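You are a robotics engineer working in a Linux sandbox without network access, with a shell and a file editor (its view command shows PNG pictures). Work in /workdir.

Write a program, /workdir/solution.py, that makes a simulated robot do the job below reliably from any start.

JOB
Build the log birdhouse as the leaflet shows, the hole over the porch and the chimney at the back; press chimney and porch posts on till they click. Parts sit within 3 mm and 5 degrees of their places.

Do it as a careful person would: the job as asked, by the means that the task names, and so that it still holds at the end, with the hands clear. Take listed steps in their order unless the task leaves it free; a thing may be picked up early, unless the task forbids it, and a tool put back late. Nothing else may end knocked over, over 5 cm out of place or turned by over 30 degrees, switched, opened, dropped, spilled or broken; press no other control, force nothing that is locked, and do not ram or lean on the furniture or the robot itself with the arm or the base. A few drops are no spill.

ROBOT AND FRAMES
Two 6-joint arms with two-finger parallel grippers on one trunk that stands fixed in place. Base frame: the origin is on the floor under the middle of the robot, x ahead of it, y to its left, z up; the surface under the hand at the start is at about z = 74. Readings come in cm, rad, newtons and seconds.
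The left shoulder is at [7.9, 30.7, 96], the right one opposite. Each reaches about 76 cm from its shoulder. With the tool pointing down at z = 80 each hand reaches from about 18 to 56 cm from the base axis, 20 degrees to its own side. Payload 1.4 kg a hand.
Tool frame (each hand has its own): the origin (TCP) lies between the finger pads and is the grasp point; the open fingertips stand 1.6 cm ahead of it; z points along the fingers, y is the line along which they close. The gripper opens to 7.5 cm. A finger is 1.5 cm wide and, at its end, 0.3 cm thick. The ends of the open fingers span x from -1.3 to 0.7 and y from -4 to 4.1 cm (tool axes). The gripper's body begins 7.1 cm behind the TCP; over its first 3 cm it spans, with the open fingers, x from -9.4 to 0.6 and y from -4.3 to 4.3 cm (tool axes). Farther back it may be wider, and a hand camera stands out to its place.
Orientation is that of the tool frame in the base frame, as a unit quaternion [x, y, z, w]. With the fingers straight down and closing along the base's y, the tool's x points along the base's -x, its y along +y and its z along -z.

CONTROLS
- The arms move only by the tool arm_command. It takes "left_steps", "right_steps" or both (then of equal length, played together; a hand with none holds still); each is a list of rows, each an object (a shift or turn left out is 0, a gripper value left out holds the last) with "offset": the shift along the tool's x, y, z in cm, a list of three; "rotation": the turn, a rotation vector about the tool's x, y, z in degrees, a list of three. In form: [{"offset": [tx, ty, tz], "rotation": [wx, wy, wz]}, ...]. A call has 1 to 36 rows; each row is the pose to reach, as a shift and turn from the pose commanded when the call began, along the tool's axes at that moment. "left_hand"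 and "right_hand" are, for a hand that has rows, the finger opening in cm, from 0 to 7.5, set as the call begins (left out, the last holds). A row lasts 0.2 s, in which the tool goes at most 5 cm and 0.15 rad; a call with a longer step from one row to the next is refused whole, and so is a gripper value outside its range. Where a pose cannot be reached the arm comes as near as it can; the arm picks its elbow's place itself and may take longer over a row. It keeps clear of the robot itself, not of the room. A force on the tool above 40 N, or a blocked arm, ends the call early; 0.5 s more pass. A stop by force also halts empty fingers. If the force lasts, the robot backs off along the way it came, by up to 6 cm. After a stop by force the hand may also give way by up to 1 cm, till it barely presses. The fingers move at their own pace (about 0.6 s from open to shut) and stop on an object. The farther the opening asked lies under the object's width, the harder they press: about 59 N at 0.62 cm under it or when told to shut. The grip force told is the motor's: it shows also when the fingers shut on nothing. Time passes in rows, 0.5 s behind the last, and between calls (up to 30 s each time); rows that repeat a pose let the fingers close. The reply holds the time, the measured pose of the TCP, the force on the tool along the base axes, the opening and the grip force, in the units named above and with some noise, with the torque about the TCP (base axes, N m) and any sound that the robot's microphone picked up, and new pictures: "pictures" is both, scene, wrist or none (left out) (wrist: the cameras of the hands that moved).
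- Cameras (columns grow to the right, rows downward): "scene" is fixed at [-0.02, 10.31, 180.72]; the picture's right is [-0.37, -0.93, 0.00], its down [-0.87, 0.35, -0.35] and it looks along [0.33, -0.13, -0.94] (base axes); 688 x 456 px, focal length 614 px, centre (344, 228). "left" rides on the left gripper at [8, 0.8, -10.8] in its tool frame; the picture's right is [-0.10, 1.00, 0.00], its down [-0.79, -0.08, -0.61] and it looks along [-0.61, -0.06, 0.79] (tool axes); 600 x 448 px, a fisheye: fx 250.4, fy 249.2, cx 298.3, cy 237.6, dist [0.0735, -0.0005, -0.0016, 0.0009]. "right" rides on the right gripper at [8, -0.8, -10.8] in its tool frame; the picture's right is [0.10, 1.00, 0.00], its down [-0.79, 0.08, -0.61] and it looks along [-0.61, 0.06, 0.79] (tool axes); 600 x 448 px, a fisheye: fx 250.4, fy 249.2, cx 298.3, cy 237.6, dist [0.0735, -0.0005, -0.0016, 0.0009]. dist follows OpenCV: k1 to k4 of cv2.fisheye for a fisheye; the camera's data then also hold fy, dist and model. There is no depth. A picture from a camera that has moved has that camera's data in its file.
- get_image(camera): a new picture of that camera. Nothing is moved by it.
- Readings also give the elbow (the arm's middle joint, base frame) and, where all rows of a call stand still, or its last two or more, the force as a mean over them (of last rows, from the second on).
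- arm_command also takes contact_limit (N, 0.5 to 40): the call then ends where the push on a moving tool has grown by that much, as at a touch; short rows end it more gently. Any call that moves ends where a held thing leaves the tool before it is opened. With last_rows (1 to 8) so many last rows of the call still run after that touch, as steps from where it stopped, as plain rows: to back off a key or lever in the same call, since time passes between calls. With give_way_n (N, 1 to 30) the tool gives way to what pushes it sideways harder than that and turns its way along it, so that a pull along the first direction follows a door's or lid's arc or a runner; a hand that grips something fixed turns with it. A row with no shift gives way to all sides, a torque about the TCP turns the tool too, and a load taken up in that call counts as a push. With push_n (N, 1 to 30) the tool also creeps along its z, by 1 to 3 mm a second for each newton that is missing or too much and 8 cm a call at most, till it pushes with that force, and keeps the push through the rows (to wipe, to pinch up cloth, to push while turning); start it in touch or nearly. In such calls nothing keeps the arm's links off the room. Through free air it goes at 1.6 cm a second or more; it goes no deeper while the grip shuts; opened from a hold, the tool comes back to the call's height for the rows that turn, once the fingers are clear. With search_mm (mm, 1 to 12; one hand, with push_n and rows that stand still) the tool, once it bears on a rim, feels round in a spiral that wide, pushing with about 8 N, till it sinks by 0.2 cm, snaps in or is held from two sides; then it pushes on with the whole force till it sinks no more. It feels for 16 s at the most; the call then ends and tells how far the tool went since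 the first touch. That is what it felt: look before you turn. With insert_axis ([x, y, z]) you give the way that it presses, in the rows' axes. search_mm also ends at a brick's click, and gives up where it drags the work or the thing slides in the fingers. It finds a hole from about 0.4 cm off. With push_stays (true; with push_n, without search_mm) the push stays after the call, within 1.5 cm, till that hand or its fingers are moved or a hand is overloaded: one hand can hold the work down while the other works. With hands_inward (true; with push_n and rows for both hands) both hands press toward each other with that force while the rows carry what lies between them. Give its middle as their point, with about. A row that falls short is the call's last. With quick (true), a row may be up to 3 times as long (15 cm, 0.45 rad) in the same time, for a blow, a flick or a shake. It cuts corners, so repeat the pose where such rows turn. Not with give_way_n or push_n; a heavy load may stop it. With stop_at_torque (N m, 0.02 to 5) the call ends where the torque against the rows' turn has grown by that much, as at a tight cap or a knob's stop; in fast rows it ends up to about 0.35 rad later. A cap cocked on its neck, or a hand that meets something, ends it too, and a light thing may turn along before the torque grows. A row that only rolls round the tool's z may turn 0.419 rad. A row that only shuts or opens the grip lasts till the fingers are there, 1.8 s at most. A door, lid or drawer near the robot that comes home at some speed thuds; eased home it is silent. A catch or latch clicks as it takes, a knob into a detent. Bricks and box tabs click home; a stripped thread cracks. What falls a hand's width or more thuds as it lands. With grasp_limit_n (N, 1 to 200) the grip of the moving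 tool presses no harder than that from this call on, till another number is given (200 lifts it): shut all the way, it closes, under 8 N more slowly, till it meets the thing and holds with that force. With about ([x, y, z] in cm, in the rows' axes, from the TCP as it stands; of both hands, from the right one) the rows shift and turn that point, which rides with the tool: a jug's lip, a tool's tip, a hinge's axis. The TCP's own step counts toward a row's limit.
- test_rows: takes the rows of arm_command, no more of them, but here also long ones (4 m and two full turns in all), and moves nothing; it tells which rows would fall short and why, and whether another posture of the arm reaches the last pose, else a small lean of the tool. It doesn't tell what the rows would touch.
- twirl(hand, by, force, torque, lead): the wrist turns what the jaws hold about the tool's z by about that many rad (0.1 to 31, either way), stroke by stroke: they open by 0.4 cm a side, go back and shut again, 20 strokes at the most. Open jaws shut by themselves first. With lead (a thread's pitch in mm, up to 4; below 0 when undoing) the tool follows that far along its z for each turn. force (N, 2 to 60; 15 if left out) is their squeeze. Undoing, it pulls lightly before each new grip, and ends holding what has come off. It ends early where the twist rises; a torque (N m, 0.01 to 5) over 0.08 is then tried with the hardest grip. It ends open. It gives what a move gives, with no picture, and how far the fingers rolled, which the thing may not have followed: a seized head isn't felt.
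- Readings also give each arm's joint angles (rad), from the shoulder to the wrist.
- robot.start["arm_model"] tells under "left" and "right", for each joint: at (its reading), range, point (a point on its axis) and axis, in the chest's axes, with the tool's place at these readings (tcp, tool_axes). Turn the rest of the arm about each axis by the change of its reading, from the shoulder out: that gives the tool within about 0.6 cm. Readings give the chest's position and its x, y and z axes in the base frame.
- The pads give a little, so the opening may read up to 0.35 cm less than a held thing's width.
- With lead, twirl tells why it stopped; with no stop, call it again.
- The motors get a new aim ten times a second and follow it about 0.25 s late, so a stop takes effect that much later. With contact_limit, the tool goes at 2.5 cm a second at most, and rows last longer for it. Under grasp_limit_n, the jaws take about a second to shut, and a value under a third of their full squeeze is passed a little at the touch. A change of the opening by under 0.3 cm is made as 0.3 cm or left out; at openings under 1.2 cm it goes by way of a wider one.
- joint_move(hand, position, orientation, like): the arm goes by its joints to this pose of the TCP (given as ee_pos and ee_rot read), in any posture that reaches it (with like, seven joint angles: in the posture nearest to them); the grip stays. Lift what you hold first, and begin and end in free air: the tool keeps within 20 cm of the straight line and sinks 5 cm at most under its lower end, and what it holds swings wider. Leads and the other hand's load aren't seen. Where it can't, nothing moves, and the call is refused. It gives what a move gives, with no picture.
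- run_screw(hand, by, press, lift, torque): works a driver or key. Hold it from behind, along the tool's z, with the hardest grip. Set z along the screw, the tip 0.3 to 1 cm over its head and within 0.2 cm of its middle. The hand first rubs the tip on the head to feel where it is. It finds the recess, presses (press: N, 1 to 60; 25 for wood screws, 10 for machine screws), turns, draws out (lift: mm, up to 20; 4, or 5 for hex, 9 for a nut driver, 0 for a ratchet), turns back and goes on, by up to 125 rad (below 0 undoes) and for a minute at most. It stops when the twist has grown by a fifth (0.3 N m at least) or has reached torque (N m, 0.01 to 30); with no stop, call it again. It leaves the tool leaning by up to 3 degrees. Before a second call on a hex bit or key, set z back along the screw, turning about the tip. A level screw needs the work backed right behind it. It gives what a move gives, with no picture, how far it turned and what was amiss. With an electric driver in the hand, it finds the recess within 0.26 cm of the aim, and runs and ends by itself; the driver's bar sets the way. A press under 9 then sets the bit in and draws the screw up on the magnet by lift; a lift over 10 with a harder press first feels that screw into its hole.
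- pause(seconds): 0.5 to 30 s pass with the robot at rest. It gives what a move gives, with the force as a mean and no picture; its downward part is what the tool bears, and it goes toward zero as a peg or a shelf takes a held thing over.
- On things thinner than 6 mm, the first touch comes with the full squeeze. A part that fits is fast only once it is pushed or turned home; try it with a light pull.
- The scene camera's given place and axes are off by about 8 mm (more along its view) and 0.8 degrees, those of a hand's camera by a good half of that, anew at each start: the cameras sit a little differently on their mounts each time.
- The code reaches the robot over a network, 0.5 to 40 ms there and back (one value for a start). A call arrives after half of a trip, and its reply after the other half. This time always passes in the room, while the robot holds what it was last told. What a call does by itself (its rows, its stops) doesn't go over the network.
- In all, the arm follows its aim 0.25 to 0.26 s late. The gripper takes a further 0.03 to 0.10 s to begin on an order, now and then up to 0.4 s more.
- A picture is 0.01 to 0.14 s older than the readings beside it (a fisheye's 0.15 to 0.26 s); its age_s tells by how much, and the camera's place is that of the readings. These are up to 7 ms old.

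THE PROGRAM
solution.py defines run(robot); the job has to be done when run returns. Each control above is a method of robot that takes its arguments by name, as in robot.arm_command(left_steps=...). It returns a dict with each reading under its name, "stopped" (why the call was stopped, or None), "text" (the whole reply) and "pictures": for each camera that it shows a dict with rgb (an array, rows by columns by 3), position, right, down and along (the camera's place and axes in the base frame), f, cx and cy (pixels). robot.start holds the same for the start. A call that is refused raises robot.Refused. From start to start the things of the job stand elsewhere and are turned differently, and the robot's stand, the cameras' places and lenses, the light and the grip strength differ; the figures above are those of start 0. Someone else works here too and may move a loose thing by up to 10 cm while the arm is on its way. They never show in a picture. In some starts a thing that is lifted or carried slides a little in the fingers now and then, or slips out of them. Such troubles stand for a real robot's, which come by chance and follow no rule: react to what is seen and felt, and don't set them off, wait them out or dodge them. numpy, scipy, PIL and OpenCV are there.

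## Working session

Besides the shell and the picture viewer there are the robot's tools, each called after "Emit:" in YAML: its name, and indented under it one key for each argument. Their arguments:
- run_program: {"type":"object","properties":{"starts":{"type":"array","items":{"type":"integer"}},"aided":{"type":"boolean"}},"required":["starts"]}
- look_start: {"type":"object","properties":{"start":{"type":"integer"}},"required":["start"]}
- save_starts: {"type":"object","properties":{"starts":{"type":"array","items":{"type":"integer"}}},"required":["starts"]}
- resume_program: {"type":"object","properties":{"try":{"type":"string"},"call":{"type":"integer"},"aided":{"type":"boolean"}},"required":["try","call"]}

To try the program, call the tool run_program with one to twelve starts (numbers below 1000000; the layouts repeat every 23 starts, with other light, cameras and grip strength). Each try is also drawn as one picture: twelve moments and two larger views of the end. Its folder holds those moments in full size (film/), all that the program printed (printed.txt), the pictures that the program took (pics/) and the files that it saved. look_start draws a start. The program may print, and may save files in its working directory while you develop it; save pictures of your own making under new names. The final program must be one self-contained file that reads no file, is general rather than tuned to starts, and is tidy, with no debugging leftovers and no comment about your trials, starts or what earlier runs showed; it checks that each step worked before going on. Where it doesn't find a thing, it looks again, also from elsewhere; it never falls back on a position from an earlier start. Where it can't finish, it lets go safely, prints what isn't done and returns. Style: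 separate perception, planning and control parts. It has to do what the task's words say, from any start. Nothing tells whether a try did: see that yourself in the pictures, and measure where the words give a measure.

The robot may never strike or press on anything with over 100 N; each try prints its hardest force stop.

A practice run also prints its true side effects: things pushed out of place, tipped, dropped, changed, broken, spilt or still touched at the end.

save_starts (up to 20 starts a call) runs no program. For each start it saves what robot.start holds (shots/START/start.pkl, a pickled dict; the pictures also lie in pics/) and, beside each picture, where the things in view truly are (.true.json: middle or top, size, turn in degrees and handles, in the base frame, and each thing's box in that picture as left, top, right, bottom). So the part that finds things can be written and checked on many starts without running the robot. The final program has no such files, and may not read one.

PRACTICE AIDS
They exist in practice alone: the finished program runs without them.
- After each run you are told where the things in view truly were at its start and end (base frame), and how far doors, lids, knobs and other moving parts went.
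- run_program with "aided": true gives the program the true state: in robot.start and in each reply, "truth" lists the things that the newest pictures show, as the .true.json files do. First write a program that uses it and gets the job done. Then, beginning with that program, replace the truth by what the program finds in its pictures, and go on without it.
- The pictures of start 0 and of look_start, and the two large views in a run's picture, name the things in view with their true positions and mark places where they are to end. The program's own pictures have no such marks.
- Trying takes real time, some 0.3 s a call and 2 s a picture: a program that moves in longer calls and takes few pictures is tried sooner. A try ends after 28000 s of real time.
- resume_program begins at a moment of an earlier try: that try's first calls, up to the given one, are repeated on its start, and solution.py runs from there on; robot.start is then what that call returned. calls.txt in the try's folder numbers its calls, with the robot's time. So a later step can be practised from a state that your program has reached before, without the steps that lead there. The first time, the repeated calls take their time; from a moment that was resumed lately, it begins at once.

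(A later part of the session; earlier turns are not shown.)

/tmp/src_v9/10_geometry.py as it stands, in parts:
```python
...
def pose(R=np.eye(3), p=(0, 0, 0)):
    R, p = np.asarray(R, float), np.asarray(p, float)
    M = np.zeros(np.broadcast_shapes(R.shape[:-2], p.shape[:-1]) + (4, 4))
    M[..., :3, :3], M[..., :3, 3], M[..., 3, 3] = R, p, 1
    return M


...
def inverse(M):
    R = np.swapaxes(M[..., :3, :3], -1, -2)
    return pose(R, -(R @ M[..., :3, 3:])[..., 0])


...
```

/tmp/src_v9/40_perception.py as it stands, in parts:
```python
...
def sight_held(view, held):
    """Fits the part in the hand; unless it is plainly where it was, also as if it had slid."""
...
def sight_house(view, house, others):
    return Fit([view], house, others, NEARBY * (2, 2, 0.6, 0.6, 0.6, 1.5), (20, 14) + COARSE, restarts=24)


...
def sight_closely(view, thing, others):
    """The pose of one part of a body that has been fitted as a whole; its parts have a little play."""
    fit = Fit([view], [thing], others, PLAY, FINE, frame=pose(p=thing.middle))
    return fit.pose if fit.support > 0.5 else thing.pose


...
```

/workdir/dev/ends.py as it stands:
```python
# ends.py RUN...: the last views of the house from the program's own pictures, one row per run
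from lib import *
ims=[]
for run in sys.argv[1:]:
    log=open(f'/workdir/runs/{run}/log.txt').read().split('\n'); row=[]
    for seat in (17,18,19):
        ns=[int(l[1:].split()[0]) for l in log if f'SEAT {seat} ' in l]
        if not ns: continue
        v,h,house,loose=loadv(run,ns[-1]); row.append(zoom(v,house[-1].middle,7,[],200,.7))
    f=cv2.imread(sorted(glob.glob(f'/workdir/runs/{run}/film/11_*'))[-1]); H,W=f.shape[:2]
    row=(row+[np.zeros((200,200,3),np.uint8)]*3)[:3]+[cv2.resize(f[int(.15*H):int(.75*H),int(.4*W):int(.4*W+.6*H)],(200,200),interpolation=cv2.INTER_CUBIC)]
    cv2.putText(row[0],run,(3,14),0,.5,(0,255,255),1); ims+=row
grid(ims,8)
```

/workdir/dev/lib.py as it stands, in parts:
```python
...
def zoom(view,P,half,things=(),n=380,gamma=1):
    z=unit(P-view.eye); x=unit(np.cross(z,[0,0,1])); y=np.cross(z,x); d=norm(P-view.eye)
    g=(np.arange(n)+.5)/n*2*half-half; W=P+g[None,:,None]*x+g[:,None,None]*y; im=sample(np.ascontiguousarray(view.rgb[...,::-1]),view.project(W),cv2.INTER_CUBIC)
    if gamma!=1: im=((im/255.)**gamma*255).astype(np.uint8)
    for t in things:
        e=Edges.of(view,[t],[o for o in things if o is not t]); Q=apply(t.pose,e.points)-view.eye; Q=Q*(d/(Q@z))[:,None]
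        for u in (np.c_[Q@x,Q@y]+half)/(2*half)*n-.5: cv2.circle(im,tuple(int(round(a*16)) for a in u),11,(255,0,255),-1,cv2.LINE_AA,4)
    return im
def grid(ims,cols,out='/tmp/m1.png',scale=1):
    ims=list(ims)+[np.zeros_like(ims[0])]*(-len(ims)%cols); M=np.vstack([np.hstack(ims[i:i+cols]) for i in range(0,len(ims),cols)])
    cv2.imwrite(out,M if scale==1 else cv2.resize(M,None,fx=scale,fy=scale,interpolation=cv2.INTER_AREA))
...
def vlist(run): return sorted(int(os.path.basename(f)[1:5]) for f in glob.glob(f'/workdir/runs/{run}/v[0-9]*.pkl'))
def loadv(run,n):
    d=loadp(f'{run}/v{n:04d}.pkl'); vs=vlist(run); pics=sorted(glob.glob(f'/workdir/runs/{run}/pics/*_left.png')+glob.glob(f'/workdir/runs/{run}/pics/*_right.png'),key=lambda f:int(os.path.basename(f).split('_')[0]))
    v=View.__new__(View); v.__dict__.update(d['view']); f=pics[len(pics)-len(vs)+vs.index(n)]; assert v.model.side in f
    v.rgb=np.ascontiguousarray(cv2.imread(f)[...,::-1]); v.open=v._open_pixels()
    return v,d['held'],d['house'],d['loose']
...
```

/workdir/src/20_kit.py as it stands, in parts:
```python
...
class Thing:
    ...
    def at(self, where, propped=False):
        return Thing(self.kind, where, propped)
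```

Emit:
run_program:
  starts: [82,83,84,85,86,87]

```text
start 82: the program ran to its end; ended at 1083 s after 716 calls; force stops 1, the hardest at 40 N; side effects: none; picture: runs/046_start82/film.png
truly, at the start (base frame, cm): birdhouse floor middle [56.0, -12.5, 79.4], turned 99.0 degrees; long plain log middle [36.2, -9.2, 75.0], turned -39.0 degrees; long plain log middle [53.6, 0.5, 75.0], turned 0.0 degrees; short plain log middle [36.2, -24.1, 75.0], turned 153.0 degrees; short plain log middle [35.5, -31.6, 75.0], turned -8.0 degrees; long plain log middle [38.4, 5.8, 75.0], turned 2.0 degrees; long plain log middle [56.2, 5.9, 75.0], turned 7.0 degrees; short green log middle [40.0, -37.5, 75.0], turned -3.0 degrees; short green log middle [35.8, -52.8, 75.0], turned 7.0 degrees; long green log middle [39.1, 10.8, 75.0], turned -5.0 degrees; long green log middle [63.4, 16.8, 75.0], turned -7.0 degrees; short plain log middle [37.1, -42.1, 75.0], turned 0.0 degrees; short plain log middle [36.4, -45.8, 75.0], turned -2.0 degrees; long plain log middle [40.4, 15.3, 75.0], turned -2.0 degrees; long plain log middle [59.3, 10.7, 75.0], turned -1.0 degrees; gable with a hole middle [40.9, 25.6, 77.7], turned -28.0 degrees
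truly, at the end (base frame, cm): birdhouse floor middle [41.8, -10.3, 79.4], turned 133.0 degrees; long plain log middle [43.1, -9.1, 78.6], turned -47.0 degrees; long plain log middle [43.1, -9.0, 82.6], turned -47.0 degrees; short plain log middle [43.9, -16.0, 81.6], turned -137.0 degrees; short plain log middle [36.4, -7.9, 81.6], turned 43.0 degrees; long plain log middle [43.2, -9.1, 76.6], turned -47.0 degrees; long plain log middle [37.0, -14.9, 82.6], turned -47.0 degrees; short green log middle [36.4, -7.9, 79.6], turned 43.0 degrees; short green log middle [43.9, -16.0, 79.6], turned 43.0 degrees; long green log middle [37.0, -14.8, 80.6], turned -47.0 degrees; long green log middle [43.2, -9.1, 80.6], turned -47.0 degrees; short plain log middle [36.4, -7.9, 77.6], turned 43.0 degrees; short plain log middle [43.8, -16.0, 77.6], turned 43.0 degrees; long plain log middle [37.0, -14.8, 76.6], turned -47.0 degrees; long plain log middle [37.0, -14.9, 78.6], turned -47.0 degrees; gable with a hole middle [43.1, -9.0, 87.2], turned -47.0 degrees
Setback: the chimney lies otherwise than planned for.
The birdhouse is built.
todo 0 calls 716 cpu 106

start 83: the program ran to its end; ended at 1044 s after 691 calls; force stops 0; side effects: none; picture: runs/046_start83/film.png
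truly, at the start (base frame, cm): birdhouse floor middle [48.3, -1.2, 79.4], turned -90.0 degrees; long plain log middle [35.2, 10.6, 75.0], turned 3.0 degrees; long plain log middle [52.5, 10.5, 75.0], turned 0.0 degrees; short plain log middle [32.5, -1.6, 75.0], turned 122.0 degrees; short plain log middle [36.2, -15.1, 75.0], turned 5.0 degrees; long plain log middle [35.1, 15.3, 75.0], turned 4.0 degrees; long plain log middle [58.3, 15.2, 75.0], turned 6.0 degrees; short green log middle [35.8, -25.5, 75.0], turned 180.0 degrees; short green log middle [33.5, -41.6, 75.0], turned 175.0 degrees; long green log middle [31.7, 19.9, 75.0], turned 2.0 degrees; long green log middle [57.8, 24.7, 75.0], turned -5.0 degrees; short plain log middle [31.3, -30.1, 75.0], turned -6.0 degrees; short plain log middle [35.1, -34.8, 75.0], turned 3.0 degrees; long plain log middle [32.0, 26.5, 75.0], turned -15.0 degrees; long plain log middle [53.7, 19.9, 75.0], turned -2.0 degrees; gable with a hole middle [40.6, 36.3, 77.7], turned -13.0 degrees
truly, at the end (base frame, cm): birdhouse floor middle [47.3, -1.2, 79.4], turned -68.0 degrees; long plain log middle [45.6, -1.9, 78.6], turned -68.0 degrees; long plain log middle [45.5, -1.8, 76.6], turned -69.0 degrees; short plain log middle [47.4, 4.8, 77.6], turned -159.0 degrees; short plain log middle [51.6, -5.4, 77.6], turned 22.0 degrees; long plain log middle [53.4, 1.3, 78.6], turned -68.0 degrees; short green log middle [51.5, -5.4, 79.6], turned -158.0 degrees; short green log middle [47.4, 4.8, 79.6], turned -158.0 degrees; long green log middle [45.6, -1.9, 80.6], turned -68.0 degrees; long green log middle [53.4, 1.3, 80.6], turned -68.0 degrees; short plain log middle [47.4, 4.9, 81.6], turned 22.0 degrees;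 short plain log middle [51.5, -5.3, 81.6], turned 22.0 degrees; long plain log middle [45.6, -1.7, 82.6], turned -68.0 degrees; long plain log middle [53.3, 1.3, 76.6], turned -69.0 degrees; gable with a hole middle [45.5, -1.8, 87.2], turned -68.0 degrees; birdhouse roof middle [49.4, -0.3, 88.7], turned -69.0 degrees
Setback: the house does not look as expected.
The birdhouse is built.
todo 0 calls 691 cpu 109

start 84: the program ran to its end; ended at 1232 s after 832 calls; force stops 0; side effects: none; picture: runs/046_start84/film.png
truly, at the start (base frame, cm): birdhouse floor middle [55.0, 2.8, 79.4], turned -90.0 degrees; long plain log middle [45.2, 15.7, 75.0], turned 6.0 degrees; long plain log middle [62.4, 14.8, 75.0], turned 3.0 degrees; short plain log middle [48.7, -11.2, 75.0], turned -6.0 degrees; short plain log middle [45.2, -17.6, 75.0], turned 2.0 degrees; long plain log middle [44.8, 21.3, 75.0], turned 2.0 degrees; long plain log middle [62.5, 20.5, 75.0], turned 0.0 degrees; short green log middle [40.8, -22.0, 75.0], turned 1.0 degrees; short green log middle [40.6, -38.1, 75.0], turned -14.0 degrees; long green log middle [44.5, 26.2, 75.0], turned 1.0 degrees; long green log middle [62.5, 30.5, 75.0], turned 0.0 degrees; short plain log middle [46.4, -26.8, 75.0], turned -1.0 degrees; short plain log middle [46.0, -31.6, 75.0], turned 173.0 degrees; long plain log middle [44.5, 30.5, 75.0], turned 0.0 degrees; long plain log middle [62.5, 25.5, 75.0], turned 0.0 degrees; gable with a hole middle [44.5, 34.9, 77.7], turned 4.0 degrees
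truly, at the end (base frame, cm): birdhouse floor middle [45.6, 3.2, 79.4], turned -90.0 degrees; long plain log middle [43.8, 3.2, 76.6], turned -90.0 degrees; short plain log middle [48.0, 8.6, 77.6], turned 0.0 degrees; short plain log middle [48.0, 8.6, 81.6], turned 0.0 degrees; long plain log middle [52.1, 3.1, 76.6], turned -91.0 degrees; long plain log middle [43.7, 3.2, 78.6], turned -90.0 degrees; short green log middle [48.0, 8.7, 79.6], turned 0.0 degrees; short green log middle [47.9, -2.3, 79.6], turned -1.0 degrees; long green log middle [52.1, 3.1, 80.6], turned -91.0 degrees; long green log middle [43.7, 3.1, 80.6], turned -91.0 degrees; short plain log middle [47.9, -2.3, 77.6], turned -1.0 degrees; short plain log middle [47.9, -2.3, 81.6], turned 180.0 degrees; long plain log middle [43.8, 3.1, 82.6], turned -90.0 degrees; long plain log middle [52.1, 3.1, 78.6], turned -90.0 degrees; gable with a hole middle [43.7, 3.2, 87.2], turned -91.0 degrees; birdhouse roof middle [47.9, 3.1, 88.7], turned -91.0 degrees
Setback: the chimney does not go on.
Setback: a porch post is not where it was.
The birdhouse is built.
todo 0 calls 832 cpu 153

start 85: the program ran to its end; ended at 1991 s after 1373 calls; force stops 0; side effects: none; picture: runs/046_start85/film.png
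truly, at the start (base frame, cm): birdhouse floor middle [60.0, -14.0, 79.4], turned -76.0 degrees; long plain log middle [44.1, 0.5, 75.0], turned -1.0 degrees; long plain log middle [61.8, 0.9, 75.0], turned -1.0 degrees; short plain log middle [40.5, -20.6, 75.0], turned 111.0 degrees; short plain log middle [46.1, -31.6, 75.0], turned -6.0 degrees; long plain log middle [42.1, 4.9, 75.0], turned 2.0 degrees; long plain log middle [62.4, 5.3, 75.0], turned -1.0 degrees; short green log middle [44.0, -38.3, 75.0], turned 9.0 degrees; short green log middle [48.8, -52.9, 75.0], turned -1.0 degrees; long green log middle [43.2, 11.2, 75.0], turned -6.0 degrees; long green log middle [72.2, 17.0, 75.0], turned -14.0 degrees; short plain log middle [39.8, -43.1, 75.0], turned 2.0 degrees; short plain log middle [45.8, -48.0, 75.0], turned 5.0 degrees; long plain log middle [44.6, 16.2, 75.0], turned 4.0 degrees; long plain log middle [62.6, 10.3, 75.0], turned 3.0 degrees; gable with a hole middle [49.6, 22.2, 77.7], turned -1.0 degrees
truly, at the end (base frame, cm): birdhouse floor middle [47.2, -12.4, 79.4], turned -76.0 degrees; long plain log middle [45.5, -12.8, 82.6], turned 104.0 degrees; long plain log middle [45.5, -12.8, 78.6], turned -76.0 degrees; short plain log middle [48.2, -6.5, 77.6], turned -166.0 degrees; short plain log middle [50.9, -17.1, 77.6], turned 14.0 degrees; long plain log middle [53.6, -10.9, 82.6], turned -77.0 degrees; long plain log middle [53.6, -10.9, 78.6], turned -76.0 degrees; short green log middle [50.8, -17.2, 79.6], turned 13.0 degrees; short green log middle [48.3, -6.5, 79.6], turned 13.0 degrees; long green log middle [53.7, -10.9, 80.6], turned -76.0 degrees; long green log middle [45.5, -12.8, 80.6], turned -77.0 degrees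; short plain log middle [50.8, -17.1, 81.6], turned 13.0 degrees; short plain log middle [48.3, -6.5, 81.6], turned 14.0 degrees; long plain log middle [45.4, -12.8, 76.6], turned -76.0 degrees; long plain log middle [53.7, -10.9, 76.6], turned -76.0 degrees; gable with a hole middle [45.4, -12.9, 87.2], turned -76.0 degrees
Setback: the long plain log lies otherwise than planned for.
Setback: the long plain log lies otherwise than planned for.
Setback: the house does not look as expected.
Setback: the long plain log lies otherwise than planned for.
Setback: the long plain log lies otherwise than planned for.
Setback: the roof lies otherwise than planned for.
Setback: the chimney lies otherwise than planned for.
Setback: the chimney does not go on.
Setback: the chimney lies otherwise than planned for.
Setback: the chimney does not go on.
Setback: the chimney does not go on.
Setback: the chimney does not go on.
Setback: the porch post is not seen in the hand.
Setback: the porch post is not seen in the hand.
Setback: the porch post is not seen in the hand.
Setback: the porch post does not click and needs a new grip.
The birdhouse is built.
todo 0 calls 1373 cpu 210

start 86: the program ran to its end; ended at 1053 s after 719 calls; force stops 0; side effects: none; picture: runs/046_start86/film.png
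truly, at the start (base frame, cm): birdhouse floor middle [48.5, -6.3, 79.4], turned -87.0 degrees; long plain log middle [34.4, 10.2, 75.0], turned -1.0 degrees; long plain log middle [56.2, 7.9, 75.0], turned 19.0 degrees; short plain log middle [29.7, -11.4, 75.0], turned 128.0 degrees; short plain log middle [30.8, -21.4, 75.0], turned 13.0 degrees; long plain log middle [32.1, 15.3, 75.0], turned -7.0 degrees; long plain log middle [52.2, 14.4, 75.0], turned -3.0 degrees; short green log middle [32.2, -27.8, 75.0], turned -2.0 degrees; short green log middle [33.3, -42.4, 75.0], turned 20.0 degrees; long green log middle [32.3, 20.8, 75.0], turned -7.0 degrees; long green log middle [52.9, 24.9, 75.0], turned 5.0 degrees; short plain log middle [33.0, -31.5, 75.0], turned 0.0 degrees; short plain log middle [31.5, -35.7, 75.0], turned 3.0 degrees; long plain log middle [33.4, 26.2, 75.0], turned -2.0 degrees; long plain log middle [52.5, 20.5, 75.0], turned 0.0 degrees; gable with a hole middle [35.9, 30.7, 77.7], turned -3.0 degrees
truly, at the end (base frame, cm): birdhouse floor middle [43.7, -3.1, 79.4], turned -65.0 degrees; long plain log middle [49.7, -0.3, 82.6], turned -65.0 degrees; short plain log middle [43.5, 2.9, 81.6], turned -155.0 degrees; short plain log middle [43.6, 2.9, 77.6], turned 25.0 degrees; long plain log middle [42.1, -3.9, 78.6], turned -65.0 degrees; long plain log middle [42.0, -3.9, 76.6], turned -65.0 degrees; short green log middle [48.1, -7.1, 79.6], turned 25.0 degrees; short green log middle [43.6, 2.9, 79.6], turned 25.0 degrees; long green log middle [42.1, -3.9, 80.6], turned -66.0 degrees; long green log middle [49.7, -0.3, 80.6], turned -65.0 degrees; short plain log middle [48.2, -7.1, 77.6], turned 25.0 degrees; short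 plain log middle [48.2, -7.0, 81.6], turned 25.0 degrees; long plain log middle [42.1, -4.0, 82.6], turned -65.0 degrees; long plain log middle [49.6, -0.3, 76.6], turned -65.0 degrees; gable with a hole middle [42.0, -3.8, 87.2], turned -66.0 degrees; plain gable middle [49.7, -0.2, 87.2], turned -65.0 degrees
Setback: a short plain log is not where it was.
The birdhouse is built.
todo 0 calls 719 cpu 108

start 87: the program ran to its end; ended at 1226 s after 865 calls; force stops 0; side effects: none; picture: runs/046_start87/film.png
truly, at the start (base frame, cm): birdhouse floor middle [54.3, -13.2, 79.4], turned -9.0 degrees; long plain log middle [35.1, -6.6, 75.0], turned -128.0 degrees; long plain log middle [55.3, 0.5, 75.0], turned 1.0 degrees; short plain log middle [35.8, -23.4, 75.0], turned 23.0 degrees; short plain log middle [34.0, -31.4, 75.0], turned -4.0 degrees; long plain log middle [31.8, 4.0, 75.0], turned -3.0 degrees; long plain log middle [54.2, 5.5, 75.0], turned -5.0 degrees; short green log middle [33.9, -36.8, 75.0], turned -5.0 degrees; short green log middle [32.3, -52.1, 75.0], turned 2.0 degrees; long green log middle [33.2, 10.4, 75.0], turned -177.0 degrees; long green log middle [54.8, 15.5, 75.0], turned 4.0 degrees; short plain log middle [32.2, -42.0, 75.0], turned -5.0 degrees; short plain log middle [31.3, -47.5, 75.0], turned 0.0 degrees; long plain log middle [34.3, 17.4, 75.0], turned -2.0 degrees; long plain log middle [57.3, 10.6, 75.0], turned 3.0 degrees; gable with a hole middle [34.6, 21.9, 77.7], turned 5.0 degrees
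truly, at the end (base frame, cm): birdhouse floor middle [43.9, -11.4, 79.4], turned -33.0 degrees; long plain log middle [42.9, -12.9, 76.6], turned 148.0 degrees; short plain log middle [49.9, -12.4, 77.6], turned 57.0 degrees; short plain log middle [40.5, -6.5, 77.6], turned 57.0 degrees; long plain log middle [43.0, -12.9, 78.6], turned -32.0 degrees; short green log middle [49.9, -12.3, 79.6], turned 57.0 degrees; short green log middle [40.6, -6.5, 79.6], turned 57.0 degrees; long green log middle [43.0, -12.9, 80.6], turned 147.0 degrees; long green log middle [47.5, -5.9, 80.6], turned -32.0 degrees; short plain log middle [40.5, -6.5, 81.6], turned 58.0 degrees; short plain log middle [49.8, -12.3, 81.6], turned 57.0 degrees; long plain log middle [43.0, -12.9, 82.6], turned -33.0 degrees; gable with a hole middle [42.8, -13.0, 87.2], turned -33.0 degrees; birdhouse roof middle [45.1, -9.5, 88.7], turned -33.0 degrees; porch post middle [43.9, -20.7, 78.0], turned -165.0 degrees; porch post middle [35.5, -15.3, 78.0], turned -156.0 degrees
Setback: the porch post does not go on.
The birdhouse is built.
todo 0 calls 865 cpu 107
```

```bash
cd /workdir; ./py ends.py 043_start77 043_start78 043_start79 043_start80 043_start81 046_start82 046_start83 046_start84 046_start85 046_start86 046_start87 2>&1 | tail -3; for r in runs/046_*; do awk -v r=$r '/ insert /{s=$4} /  probe/{n[s]++} /pressed True/{c++} END{printf "%s:%d,%d,%d (%d)  ", substr(r,15), n[17],n[18],n[19],c}' $r/log.txt; done; echo; for r in 046_start84 046_start85; do awk '/ insert 17/{f=1} / insert 18/{f=0} f' runs/$r/log.txt | grep -E "insert|probe|misfit|pressed|TROUBLE" | sed -E 's/ +/ /g; s/ [0-9]+s\]/]/; s/ up 1.0//; s/ w2.*//' | cut -c1-50 | tr '\n' ' ' | fold -w 200; echo; done
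```

```text
82:1,1,1 (3)  83:1,2,1 (3)  84:9,1,1 (3)  85:21,1,6 (3)  86:1,1,1 (3)  87:1,1,6 (3)  
[601] insert 17 left [50.7 2.1] pitch 55 [603] probe 0.2 [615] misfit [0.55 1.35] [616] probe 0.5 [628] misfit [0.24 1.33] [629] probe 0.2 [640] misfit [0.09 0.87] [641] probe -0.1 [649] misfit [1.15 
1.44] [650] probe 0.35 [662] misfit [0.23 1.35] [663] TROUBLE Trouble the chimney does not go on [666] insert 17 left [50.3 2. ] pitch 55 [668] probe 0.75 [679] misfit [0.57 1.26] [680] probe 0.05 [68
8] misfit [0.15 1.19] [689] probe -0.4 [698] misfit [0.66 1.31] [699] probe 0.2 [711] misfit [0.11 0.81] [714] pressed False [50.64 2.35 95.71] [715] misfit [0.11 0.28] [717] pressed True [50.65 2.25 
95.72] [720] misfit [0.1 0.19] [723] TROUBLE Lost a porch post is not where it wa 
[767] insert 17 right [ 52.7 -11. ] pitch 55 [769] probe 0.2 [780] misfit [0.45 1.32] [781] probe 0.5 [794] misfit [0.8 1.5] [795] probe 0.2 [802] misfit [1.25 1.4 ] [803] probe -0.1 [823] misfit [1.5
 1.42] [824] probe 0.35 [832] misfit [1.12 1.42] [833] TROUBLE Trouble the chimney does not go on [850] TROUBLE Changed the chimney lies otherwise t [863] insert 17 right [ 51.5 -11. ] pitch 50 [865] 
probe 0.75 [874] misfit [0.56 1.16] [875] probe 0.05 [884] misfit [1.35 1.26] [885] probe -0.4 [893] misfit [1.83 1.35] [894] probe 0.2 [906] misfit [0.98 1.21] [907] probe 0.5 [914] misfit [0.81 1.21
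] [915] TROUBLE Trouble the chimney does not go on [937] insert 17 right [ 51.6 -10.9] pitch 50 [939] probe 0.2 [952] misfit [0.94 1.23] [953] probe -0.1 [961] misfit [1.15 1.3 ] [962] probe 0.35 [978
] misfit [1.17 1.24] [979] probe 0.75 [991] misfit [0.4 1.24] [992] probe 0.05 [1004] misfit [1.29 1.18] [1005] TROUBLE Trouble the chimney does not go on [1027] insert 17 right [ 51.5 -11.1] pitch 50
 [1029] probe -0.4 [1042] misfit [1.4 1.31] [1043] probe 0.2 [1054] misfit [1.2 1.21] [1055] probe 0.5 [1066] misfit [0.67 1.25] [1067] probe 0.2 [1074] misfit [1.28 1.31] [1075] probe -0.1 [1086] mis
fit [1.3 1.32] [1087] TROUBLE Trouble the chimney does not go on [1130] insert 17 left [ 51.8 -11. ] pitch 50 [1132] probe 0.35 [1143] misfit [0.17 0.19] [1146] pressed True [ 52.8 -10.96 95.24] [1149
] misfit [ 0.15 -0.02] 
```

View /tmp/m1.png

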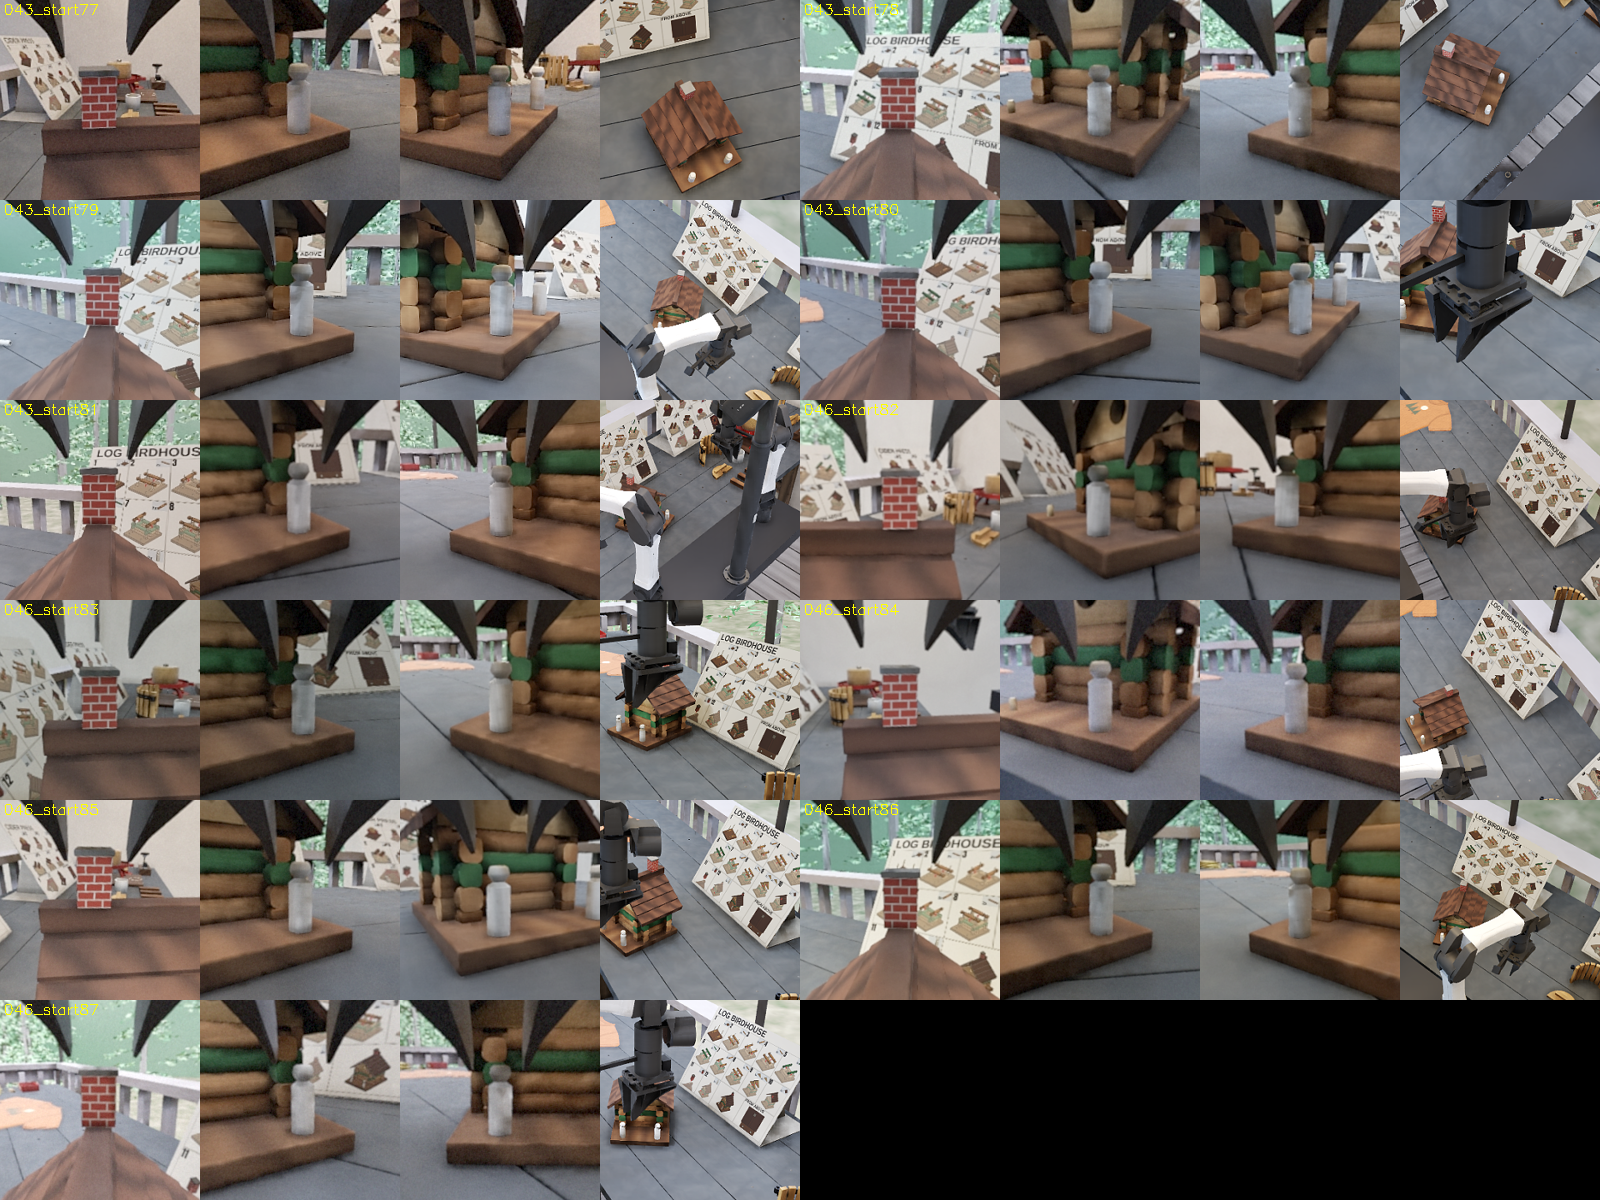

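```bash
cd /workdir; sed -n '/^\[767 /,/^\[803 /p' runs/046_start85/log.txt | grep -vE "cmd|STEP" | sed -E 's/ +/ /g; s/ [0-9]+s\]/]/; s/ [0-9.]+s$//' | cut -c1-110 | head -50; cat > /tmp/t.py <<'EOF'
from lib import *
run='046_start85'
ims=[]; L=vlist(run)
for n in [780,794,802,874,906,991]:
  for k in (L[L.index(n)-1],n):
    v,h,house,loose=loadv(run,k)
    fit=sight_held(v,h); part=h.at(fit.pose); f=sight_house(v,house,loose+[part]); H=[t.at(f.pose@inverse(house[0].pose)@t.pose) for t in house]
    roof=H[-1].at(sight_closely(v,H[-1],H[:-1]+[part]))
    ims.append(zoom(v,part.middle+(0,0,-2),5,[part,roof],n=300,gamma=.8)); cv2.putText(ims[-1],f'{k} {f.support:.2f}',(5,20),0,.6,(0,255,255),2)
grid(ims,6)
EOF
./py /tmp/t.py
```

```text
[767] glide miss [ 0.1 0. -0.25 -0.36 0. -0.02] F [0.2, 0.4, -0.5]
[767] insert 17 right [ 52.7 -11. ] up 1.0 pitch 55 w2.5/4.2 c0.1
[769] probe 0.2
[770] look right [ 51.85 -11.15 98.48]
[770] held sup 0.71/77 [0.5 0.07 0.24 0.07 0.64 1.96]
[770] house sup 0.81/258 [-0.44 -0.14 -0.01 0.07 0.02 0.01]
[771] glide miss [-0.17 0.01 -0.23 0.07 0.24 -0.01] F [0.0, 0.0, -0.5]
[772] glide miss [-0.08 0.04 0.06 0.15 0.09 -0.1 ] F [0.8, 0.2, 0.8]
[773] glide miss [-0.08 -0.15 0.05 -0. 0.07 -0.05] F [0.4, 0.3, -0.6]
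[774] look right [ 51.36 -11.59 97.95]
[774] held sup 0.69/75 [ 0.01 0.03 -0.04 -0.12 0.99 -0.22]
[774] house sup 0.78/247 [-0.08 -0.01 -0.03 0.04 0.02 -0.01]
[778] settle 4 [ 0.02 0.02 0.03 -0.14 -0.16 -0.16]
[779] glide miss [ 0.21 0.01 0.45 0.2 -0.74 -0.15] F [-1.2, -0.7, 2.2]
[780] look right [ 51.62 -11.44 96.31]
[780] held sup 0.69/71 [-0.52 0. -0.22 -0.33 -2.66 -0.54]
[780] house sup 0.82/215 [-0.28 0.09 -0.03 0.05 0.16 0.05]
[780] misfit [0.45 1.32]
[781] glide miss [ 0.02 -0.07 -0.07 0.07 -0.08 -0.32] F [0.5, 0.7, -0.5]
[781] probe 0.5
[782] look right [ 51.43 -11.53 98.38]
[782] held sup 0.68/77 [ 0.09 0.01 -0.15 0.11 -3.83 0.27]
[782] house sup 0.76/237 [ 0.24 0.02 -0. 0.09 0.01 0.21]
[783] glide miss [-0.04 0. 0.15 0.21 -0.39 -0.27] F [-0.7, -0.2, -1.3]
[784] glide miss [-0.11 0.02 0.03 0.14 -0.19 -0.16] F [-1.6, -0.4, 1.2]
[785] glide miss [ 0.02 -0.01 0.11 0.14 -0.19 -0.16] F [0.8, -0.6, 0.7]
[786] look right [ 51.15 -11.45 97.41]
[786] held sup 0.72/77 [-0.04 0.01 -0. 0.08 -0.16 0.12]
[786] house sup 0.81/276 [ 0.14 -0.07 -0.01 0.07 0.04 -0.18]
[792] settle 6 [ 0. -0.07 0.15 -0.22 0.07 -0.06]
[793] glide miss [ 0.64 0.09 1.11 0.75 -2.23 -0.07] F [0.6, 0.6, 4.6]
[794] look right [ 51.91 -11.44 96.37]
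[794] held sup 0.78/68 [ 0.05 -0.02 -0.11 -0.35 -3.2 -0.17]
[794] house sup 0.53/248 [-0.58 -0.3 -0.04 0.06 0.07 0.83]
[794] misfit [0.8 1.5]
[795] glide miss [-0.01 -0.1 0.02 -0.23 0.18 -0.05] F [0.1, 0.6, -0.5]
[795] probe 0.2
[796] look right [ 51.25 -11.63 97.88]
[796] held sup 0.74/72 [-0.04 0. 0.01 -0.26 0.3 -0.16]
[796] house sup 0.77/268 [ 0.58 0.38 0.04 0.06 0.02 -0.74]
[797] glide miss [-0.01 -0.21 0.11 -0.24 0.06 0.06] F [-2.5, -0.1, -0.5]
[798] glide miss [-0.03 0. 0.01 -0.4 0.15 0.12] F [0.4, 0.7, 0.8]
[799] look right [ 51.59 -11.32 97.26]
[799] held sup 0.72/77 [-0.01 -0.01 0.06 0.05 1.06 -0.02]
[799] house sup 0.80/284 [-0.05 0.11 0. 0.04 0.01 0.08]
[800] settle 1 [ 0.04 -0.02 -0. -0.09 0.13 0.08]
[801] glide miss [ 0.7 0.21 1.12 0.6 -2.22 -0.19] F [-0.3, -0.1, 5.5]
[802] look right [ 52.21 -10.98 96.37]
[802] held sup 0.71/77 [ 0.04 0.01 -0.03 -0.04 0.07 -0.13]
[802] house sup 0.56/244 [-0.8 0.2 0.01 -0.03 0.07 -2.78]
```

View /tmp/m1.png

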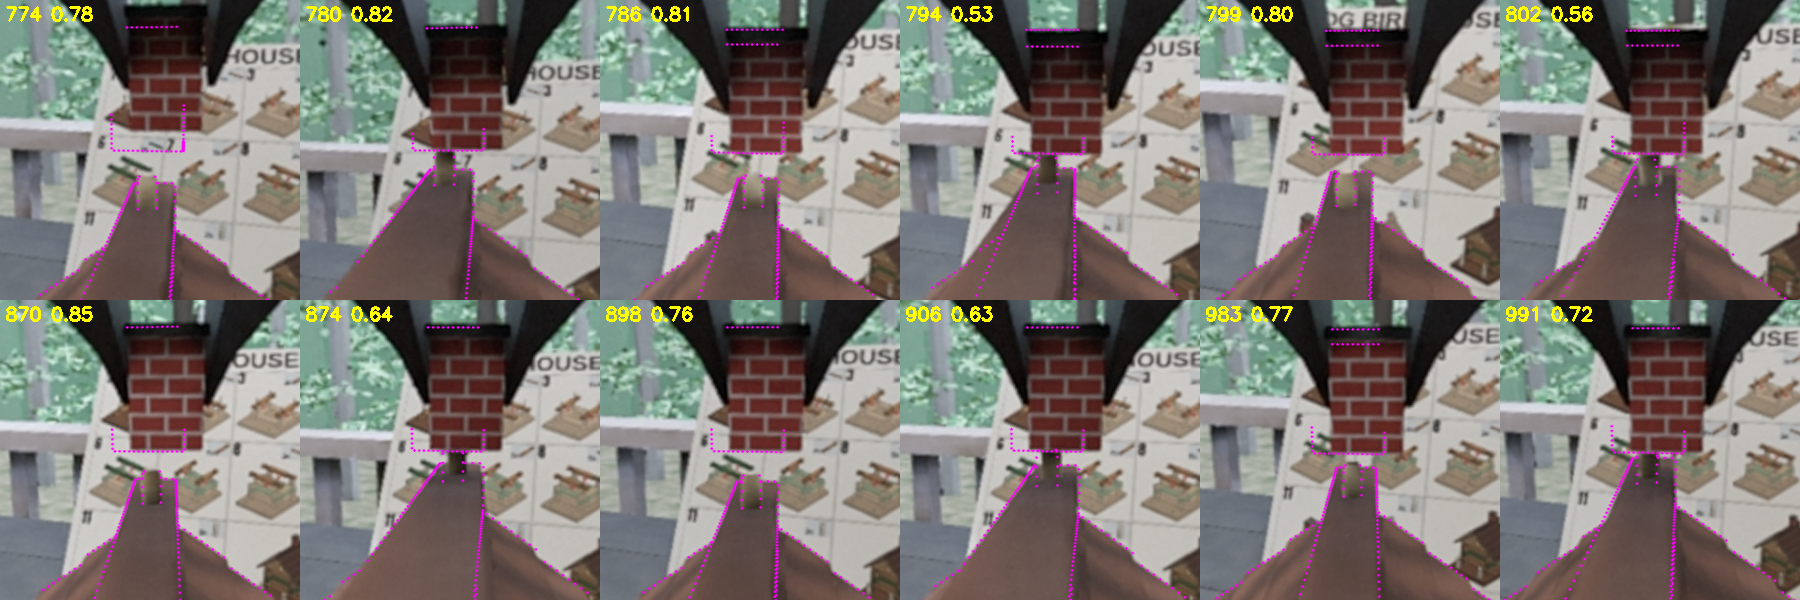

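```bash
cd /workdir; awk '/^class BrickMatch/{f=1} /^def has_gone/{f=0} f' src/40_perception.py | head -5; grep -n "^class \|^def " src/40_perception.py | tr '\n' ' ' | sed 's/([^)]*)//g' | fold -w 200; echo; awk '/^class BrickMatch/{f=1;print;next} /^(def|class) /{f=0} f' src/40_perception.py;  awk '/^def sight_held/{f=1;print;next} /^(def|class) /{f=0} f' src/40_perception.py
```

```text
class BrickMatch:
    """Places a chimney on the table so that its bricks cover the red in the views, most exactly in the first.

    Its edges would not serve: the mortar has stronger ones, and the cap may be as grey as the table.
    One view alone may not tell where the cap is.
5:def ramp: 9:def sample: 14:class View: 117:class Edges: 183:class Outline: 197:class Mortar: 228:class Fit: 294:class RedPatch: 324:class BrickMatch: 356:def best_views: 370:def seen_near: 374:def c
olour_share): 385:class Map: 450:class Ground: 492:def rest_of: 498:def level: 505:def overlap: 512:def touching: 517:def find_parts: 561:def likely_places: 572:def settle_details: 590:def peg_evidenc
e: 602:def entrance_evidence: 615:def fit_part: 624:def support_for: 631:def other_length: 641:def confirm_chimney: 648:def confirm_post: 659:def confirm: 676:def confirm_fallen: 686:def confirm_propp
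ed: 698:def rate: 708:def register: 722:def has_gone: 738:def turned_about_middle: 743:def end_on: 748:def complements: 754:def sight_part: 781:def sight_held: 796:def sight_house: 800:def among_neigh
bours: 811:def sight_closely: 817:def misfit: 826:def lock_on_floor: 846:def refind_house: 861:def measure_mount: 877:class Calibration: 
class BrickMatch:
    """Places a chimney on the table so that its bricks cover the red in the views, most exactly in the first.

    Its edges would not serve: the mortar has stronger ones, and the cap may be as grey as the table.
    One view alone may not tell where the cap is.
    """

    def __init__(self, views, chimney, others):
        self.patches = sorted((RedPatch(view, chimney, others) for view in views), key=lambda p: not p.shows_bricks)
        self.count, self.support, self.pose = sum(len(p.cells) for p in self.patches) // 20, 0.0, chimney.pose
        if not any(patch.shows_bricks for patch in self.patches):
            return
        flat = pose(p=np.r_[chimney.middle[:2], TABLE])
        starts = [flat @ spin(Z, yaw * DEG) @ rests[0] for rests, span in zip(CHIMNEY.rests, (360, 90))
                  for yaw in range(0, span, 15)]

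        def merit(result):
            return result[0] + 0.015 * result[1][:3, Z] @ chimney.pose[:3, Z]

        best = max(map(self._match, starts), key=merit)
        for step in np.array([7, 4, 2]) * DEG:
            turned_a_bit = (turned_about_middle(chimney.at(best[1]), side * step).pose for side in (1, 0, -1))
            best = max(map(self._match, turned_a_bit), key=merit)
        self.support = best[0]
        self.pose = min(best[1] @ CHIMNEY.symmetries, key=lambda where: gap(where, chimney.pose)[1])

    def _match(self, start):
        cover, where = self.patches[0].match(start)
        further = [patch.match(where) for patch in self.patches[1:]]
        return np.mean([cover] + [share - 0.06 * max(gap(where, there)[0] - 0.7, 0) for share, there in further]), where


def sight_held(view, held):
    """Fits the part in the hand; unless it is plainly where it was, also as if it had slid."""
    pads, body = view.tool @ shift(z=0.8), [held.at(view.tool @ held.pose)]
    best = Fit([view], body, (), IN_HAND, MEDIUM, pads, restarts=24, enough=0.88)
    if best.support < 0.76:
        slid = Fit([view], body, (), SLID, (20, 14) + COARSE, pads, restarts=60)
        slid = Fit([view], [held.at(slid.pose)], (), IN_HAND, MEDIUM, pads, restarts=24, enough=0.88)
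        best = slid if slid.support > best.support + 0.03 + 7 / (best.count + 1) else best
    if held.kind is CHIMNEY:
        fits = [Fit([view], [held.at(start)], (), SLID * (0.6, 1.4, 0.8, 2, 0.8, 3), (4,) + FINE, pads, restarts=12,
                    enough=0.7, finder=Mortar) for start in (best.pose, body[0].pose)]
        return max((fit for fit in fits if fit.support > 0.55), key=lambda fit: fit.support, default=best)
    return best
```

```bash
cd /workdir; sed -n 197,323p src/40_perception.py; grep -n "^IN_HAND\|^SLID\|^FINE\|^COARSE\|^MEDIUM\|IN_HAND =\|SLID =" src/40_perception.py
```

```text
class Mortar(Edges):
    """The pale joints between a chimney's bricks, which show its distance and tilt better than its outline does."""

    @classmethod
    def of(cls, view, body, others):
        eye = apply(inverse(body[0].pose), view.eye)
        faces = turn(Z, np.arange(4) * np.pi / 2)
        faces = [face for face in faces if unit(eye - BRICK_FACE * face[:, X]) @ face[:, X] > 0.35]
        lines = np.array([MORTAR_LINES @ face.T for face in faces]).reshape(-1, 2, 3)
        lines = lines[view.shows(apply(body[0].pose, lines[:, 0]))]
        return cls(view, lines[:, 0], lines[:, 1])

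    def _slopes(self, pixels, along, offsets):
        def paleness(across):
            lines = pixels[:, None] + (offsets[1:-1, None] + across) * self.normals[:, None]
            return sum(self.view.tones_at(lines + side * along[:, None]) for side in (-1, 0, 1)) @ (1, -0.3, 0)

        return np.maximum(paleness(0) - (paleness(-2.5) + paleness(2.5)) / 2, 0)


COARSE, MEDIUM, FINE = (10, 7, 5, 3, 2, 2), (5, 3, 2, 2), (3, 2, 2)
ON_TABLE = np.array([1.0, 1.0, 0.08, 0.15 * DEG, 0.15 * DEG, 10 * DEG])
FREE = np.array([1.0, 1.0, 1.0, 3 * DEG, 3 * DEG, 5 * DEG])
PROPPED = np.array([1.2, 1.2, 0.8, 6 * DEG, 6 * DEG, 8 * DEG])
NEARBY = np.array([0.3, 0.3, 0.2, 0.4 * DEG, 0.4 * DEG, 1 * DEG])
PLAY = np.array([0.07, 0.07, 0.04, 0.12 * DEG, 0.12 * DEG, 0.3 * DEG])
IN_HAND = np.array([0.25, 0.05, 0.25, 0.7 * DEG, 2 * DEG, 0.7 * DEG])
SLID = np.array([0.9, 0.07, 0.6, 1 * DEG, 12 * DEG, 1 * DEG])
WOBBLE = np.array([0.04] * 3 + [0.07 * DEG] * 3)


class Fit:
    """Moves a body from its given pose till its edges lie on those of the views.

    The spread tells how far it may be off, along and about the axes of a frame.
    The support is the share of its expected edges that the pictures confirm.
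    While that is poor, the fit starts again from other poses.
    """

    def __init__(self, views, body, others=(), spread=ON_TABLE, reaches=MEDIUM, frame=None, restarts=0,
                 enough=0.82, finder=Edges):
        self.start = body[0].pose
        into_axes = adjoint(inverse(pose(p=self.start[:3, 3]) if frame is None else frame) @ self.start)
        self.prior = into_axes.T / spread ** 2 @ into_axes
        self.edges = [e for e in (finder.of(view, body, others) for view in views) if len(e.points) >= 8]
        self.count = sum(len(edges.points) for edges in self.edges)
        best = self._descend(self.start, reaches)
        if restarts and self.edges:
            best = self._descend(self._improve(best, restarts, enough)[1], (2,))
        self.support, self.pose = best

    def _improve(self, best, restarts, enough):
        """Tries steps that move the edges by a few pixels, and now and then a fresh start."""
        jacobian = np.vstack([edges.jacobian(self.relative(edges)) for edges in self.edges])
        visible = jacobian.T @ jacobian / len(jacobian)
        near, far = (np.linalg.cholesky(np.linalg.inv(m)) for m in (2 * self.prior + visible / 6, 1.5 * self.prior))
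        for number, kick in enumerate(np.random.default_rng(0).normal(size=(restarts, 6))):
            if best[0] > enough:
                break
            if number % 3 == 2:
                result = self._descend(self.start @ from_twist(far @ kick), COARSE)
            else:
                result = self._descend(best[1] @ from_twist(near @ kick), MEDIUM)
            best = max(best, result, key=self._merit)
        return best

    def _merit(self, result):
        support, where = result
        offset = to_twist(inverse(self.start) @ where)
        return support - 0.03 * np.log1p(offset @ self.prior @ offset / 4)

    def _descend(self, start, reaches):
        self.pose = start
        for reach in reaches:
            for edges in self.edges:
                edges.search(self.relative(edges), reach)
            for _ in range(2):
                stiffness, pull = self.prior, -self.prior @ to_twist(inverse(self.start) @ self.pose)
                for edges in self.edges:
                    matrix, vector = self._equations(edges, 0.4 * reach, shaky=len(self.edges) > 1)
                    stiffness, pull = stiffness + matrix, pull + vector
                self.pose = self.pose @ from_twist(np.linalg.solve(stiffness, pull))
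        confirmed = sum(edges.weights @ edges.agreement(self.relative(edges)) for edges in self.edges)
        return confirmed / (sum(edges.weights.sum() for edges in self.edges) + 5), self.pose

    def relative(self, edges):
        return inverse(edges.view.camera) @ self.pose

    def _equations(self, edges, tolerance, shaky):
        matrix, vector = edges.equations(self.relative(edges), tolerance)
        if not shaky:
            return matrix, vector
        carry = adjoint(inverse(self.relative(edges)))
        soften = np.linalg.inv(np.eye(6) + matrix @ (carry * WOBBLE ** 2) @ carry.T)
        return soften @ matrix, soften @ vector


class RedPatch:
    """The brick red that one view shows about a chimney's place, on a level grid through its middle."""

    BRICKS, CAP = (Shape([piece], step=2) for piece in CHIMNEY_SHAPE.pieces)

    def __init__(self, view, chimney, others):
        offsets = np.array(list(itertools.product(np.arange(-6.5, 6.6, 0.2), repeat=2)))
        cells = chimney.middle + np.insert(offsets[norm(offsets) < 6.5], Z, 0, axis=1)
        cells = cells[view.shows(cells)]
        self.eye, self.cells = view.eye, cells[~view.hidden(cells + 0.3 * (cells - view.eye), others)]
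        self.red = view.colours_of(self.cells)[:, RED]
        self.shows_bricks = self.red.sum() > 30

    def _covered(self, where):
        eye, beyond = (apply(inverse(where), p) for p in (self.eye, self.cells + 0.5 * (self.cells - self.eye)))
        covered = self.BRICKS.hides(eye, beyond, 0, 0)
        if eye[Z] > self.CAP.low[Z]:
            covered[covered] = ~self.CAP.hides(eye, beyond[covered], 0, 0)
        return covered

    def match(self, where):
        """Shifts a chimney onto the red; returns how well its bricks then cover that, and its pose."""
        covered = self._covered(where)
        for _ in range(2):
            if self.shows_bricks and covered.any():
                where = pose(p=np.average(self.cells, 0, self.red) - self.cells[covered].mean(0)) @ where
                covered = self._covered(where)
        return (self.red[covered].sum() + 8) / (np.maximum(self.red, covered).sum() + 8), where


217:COARSE, MEDIUM, FINE = (10, 7, 5, 3, 2, 2), (5, 3, 2, 2), (3, 2, 2)
223:IN_HAND = np.array([0.25, 0.05, 0.25, 0.7 * DEG, 2 * DEG, 0.7 * DEG])
224:SLID = np.array([0.9, 0.07, 0.6, 1 * DEG, 12 * DEG, 1 * DEG])
```

```bash
cd /workdir; sed -n 861,935p src/40_perception.py; grep -E " insert |held sup" runs/046_start85/log.txt | awk '/insert/{printf "\n%s %s: ",$4,$5; n=0; next} n++<3{printf "%s ",$5}' | cut -c1-60 | tr '\n' '|' | fold -w 200
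```

```text
def measure_mount(model, views):
    """Finds the camera's true mount from the fingers; returns the information on it."""
    prior = np.diag(model.SPREAD[model.MOUNT] ** -2)
    fingers = [Edges(view, *finger_edges(view.opening)) for view in views]
    for reach in (14, 10) + COARSE + FINE:
        stiffness, pull = prior, -prior @ model.errors[model.MOUNT]
        for edges in fingers:
            mount = edges.view.given_mount @ model.mount_error()
            edges.search(inverse(mount), reach)
            matrix, vector = edges.equations(inverse(mount), 0.5 * reach)
            carry = adjoint(mount)
            stiffness, pull = stiffness + carry.T @ matrix @ carry, pull - carry.T @ vector
        model.errors[model.MOUNT] += np.linalg.solve(stiffness, pull)
    return stiffness


class Calibration:
    """Fits the arms' errors and the poses of things on the table to what many views show."""

    def __init__(self, models, mount_information):
        self.models, self.size = list(models), len(ArmModel.SPREAD)
        self.expected = [model.errors.copy() for model in self.models]
        self.priors = [np.diag(ArmModel.SPREAD ** -2) for _ in self.models]
        for prior, information in zip(self.priors, mount_information):
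            prior[ArmModel.MOUNT, ArmModel.MOUNT] = information
        self.sightings = []

    def run(self, views):
        """Calibrates on the floor, then on the logs too. Returns the floor, or None if the views disagree."""
        floor = self.start_on_floor(views)
        if floor is None:
            return None
        things = [floor] + find_parts(views, Counter({kind: kind.count for kind in LOGS}), [floor])[0]
        if np.mean([register(view, things) for view in views]) < 0.65:
            return None
        self.refine(views, things, (3, 3, 2, 2))
        return floor

    def start_on_floor(self, views):
        """Finds the floor with each arm and fits both arms to it. Returns it, or None."""
        floors = {}
        for model in self.models * 2:
            if not floors.get(model):
                hints = [floor.pose for floor in floors.values() if floor]
                floors[model] = self._lock_on([view for view in views if view.model is model], hints)
        if not all(floors.values()):
            return None
        floor = floors[self.models[0]]
        self.sightings = [(view, floor, *rest) for view, _, *rest in self.sightings]
        self.solve(4)
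        for view in views:
            view.place()
        return floor

    def _lock_on(self, views, hints):
        chart, before = Map(views, (), (18, -36), (76, 36), heights=(PLATE - 0.3,)), list(self.sightings)
        for where in hints + [where for _, where in itertools.islice(chart.candidates(FLOOR, pose()), 3)]:
            floor, locked = Thing(FLOOR, where), []
            ranked = best_views(views, floor, (), 7)
            for view in ranked + ranked:
                if view in locked:
                    continue
                if not locked and view not in ranked[:5]:
                    break
                view.place()
                fit = lock_on_floor(view, floor.pose, FLOOR.rests[0][:1 if locked else 4])
                if fit:
                    if not locked:
                        floor.pose = level(floor.at(fit.pose))
                    locked.append(view)
                    self.add(floor, fit.edges[0], fit.relative(fit.edges[0]))
                    self.solve(2)
            if len(locked) >= 3:
                return floor
            self.sightings = list(before)
0.90/150 0.87/72 0.78/30 |0 right: 0.79/147 0.79/151 0.81/151 |1 left: 0.78/49 0.81/37 |1 left: 0.81/50 0.76/38 0.75/39 |2 right: 0.74/142 0.82/148 0.81/146 |3 right: 0.42/130 0.40/131 0.47/132 |4 lef
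t: 0.58/80 0.66/63 0.70/62 |5 left: 0.68/79 0.69/69 0.70/72 |6 right: 0.83/141 0.88/148 0.90/144 |7 right: 0.73/97 0.72/102 0.75/102 |8 left: 0.74/28 0.72/24 0.81/35 |9 left: 0.83/29 0.81/23 0.73/32 |
10 right: 0.85/142 0.88/145 0.88/144 |11 right: 0.39/131 0.83/140 0.85/148 |12 left: 0.64/31 0.63/30 0.63/33 |13 right: 0.79/164 0.86/160 0.92/156 |14 left: 0.94/107 0.94/107 0.92/107 |15 left: 0.83/1
00 0.94/100 0.93/101 |16 right: 0.78/418 0.77/423 0.76/425 |17 right: 0.71/77 0.69/75 0.69/71 |17 right: 0.72/77 0.75/77 0.71/77 |17 right: 0.72/77 0.74/64 0.73/64 |17 right: 0.71/77 0.73/66 0.70/69 |
17 left: 0.75/77 0.75/77 0.75/70 |18 left: 0.71/55 0.70/53 0.68/52 |19 right: 0.17/55 0.17/56 |19 right: 0.45/78 0.21/55 |19 right: 0.24/56 0.23/55 |19 right: 0.68/56 0.61/59 0.53/61 |19 right: 0.45/6
2 0.70/59 0.69/59 |
```

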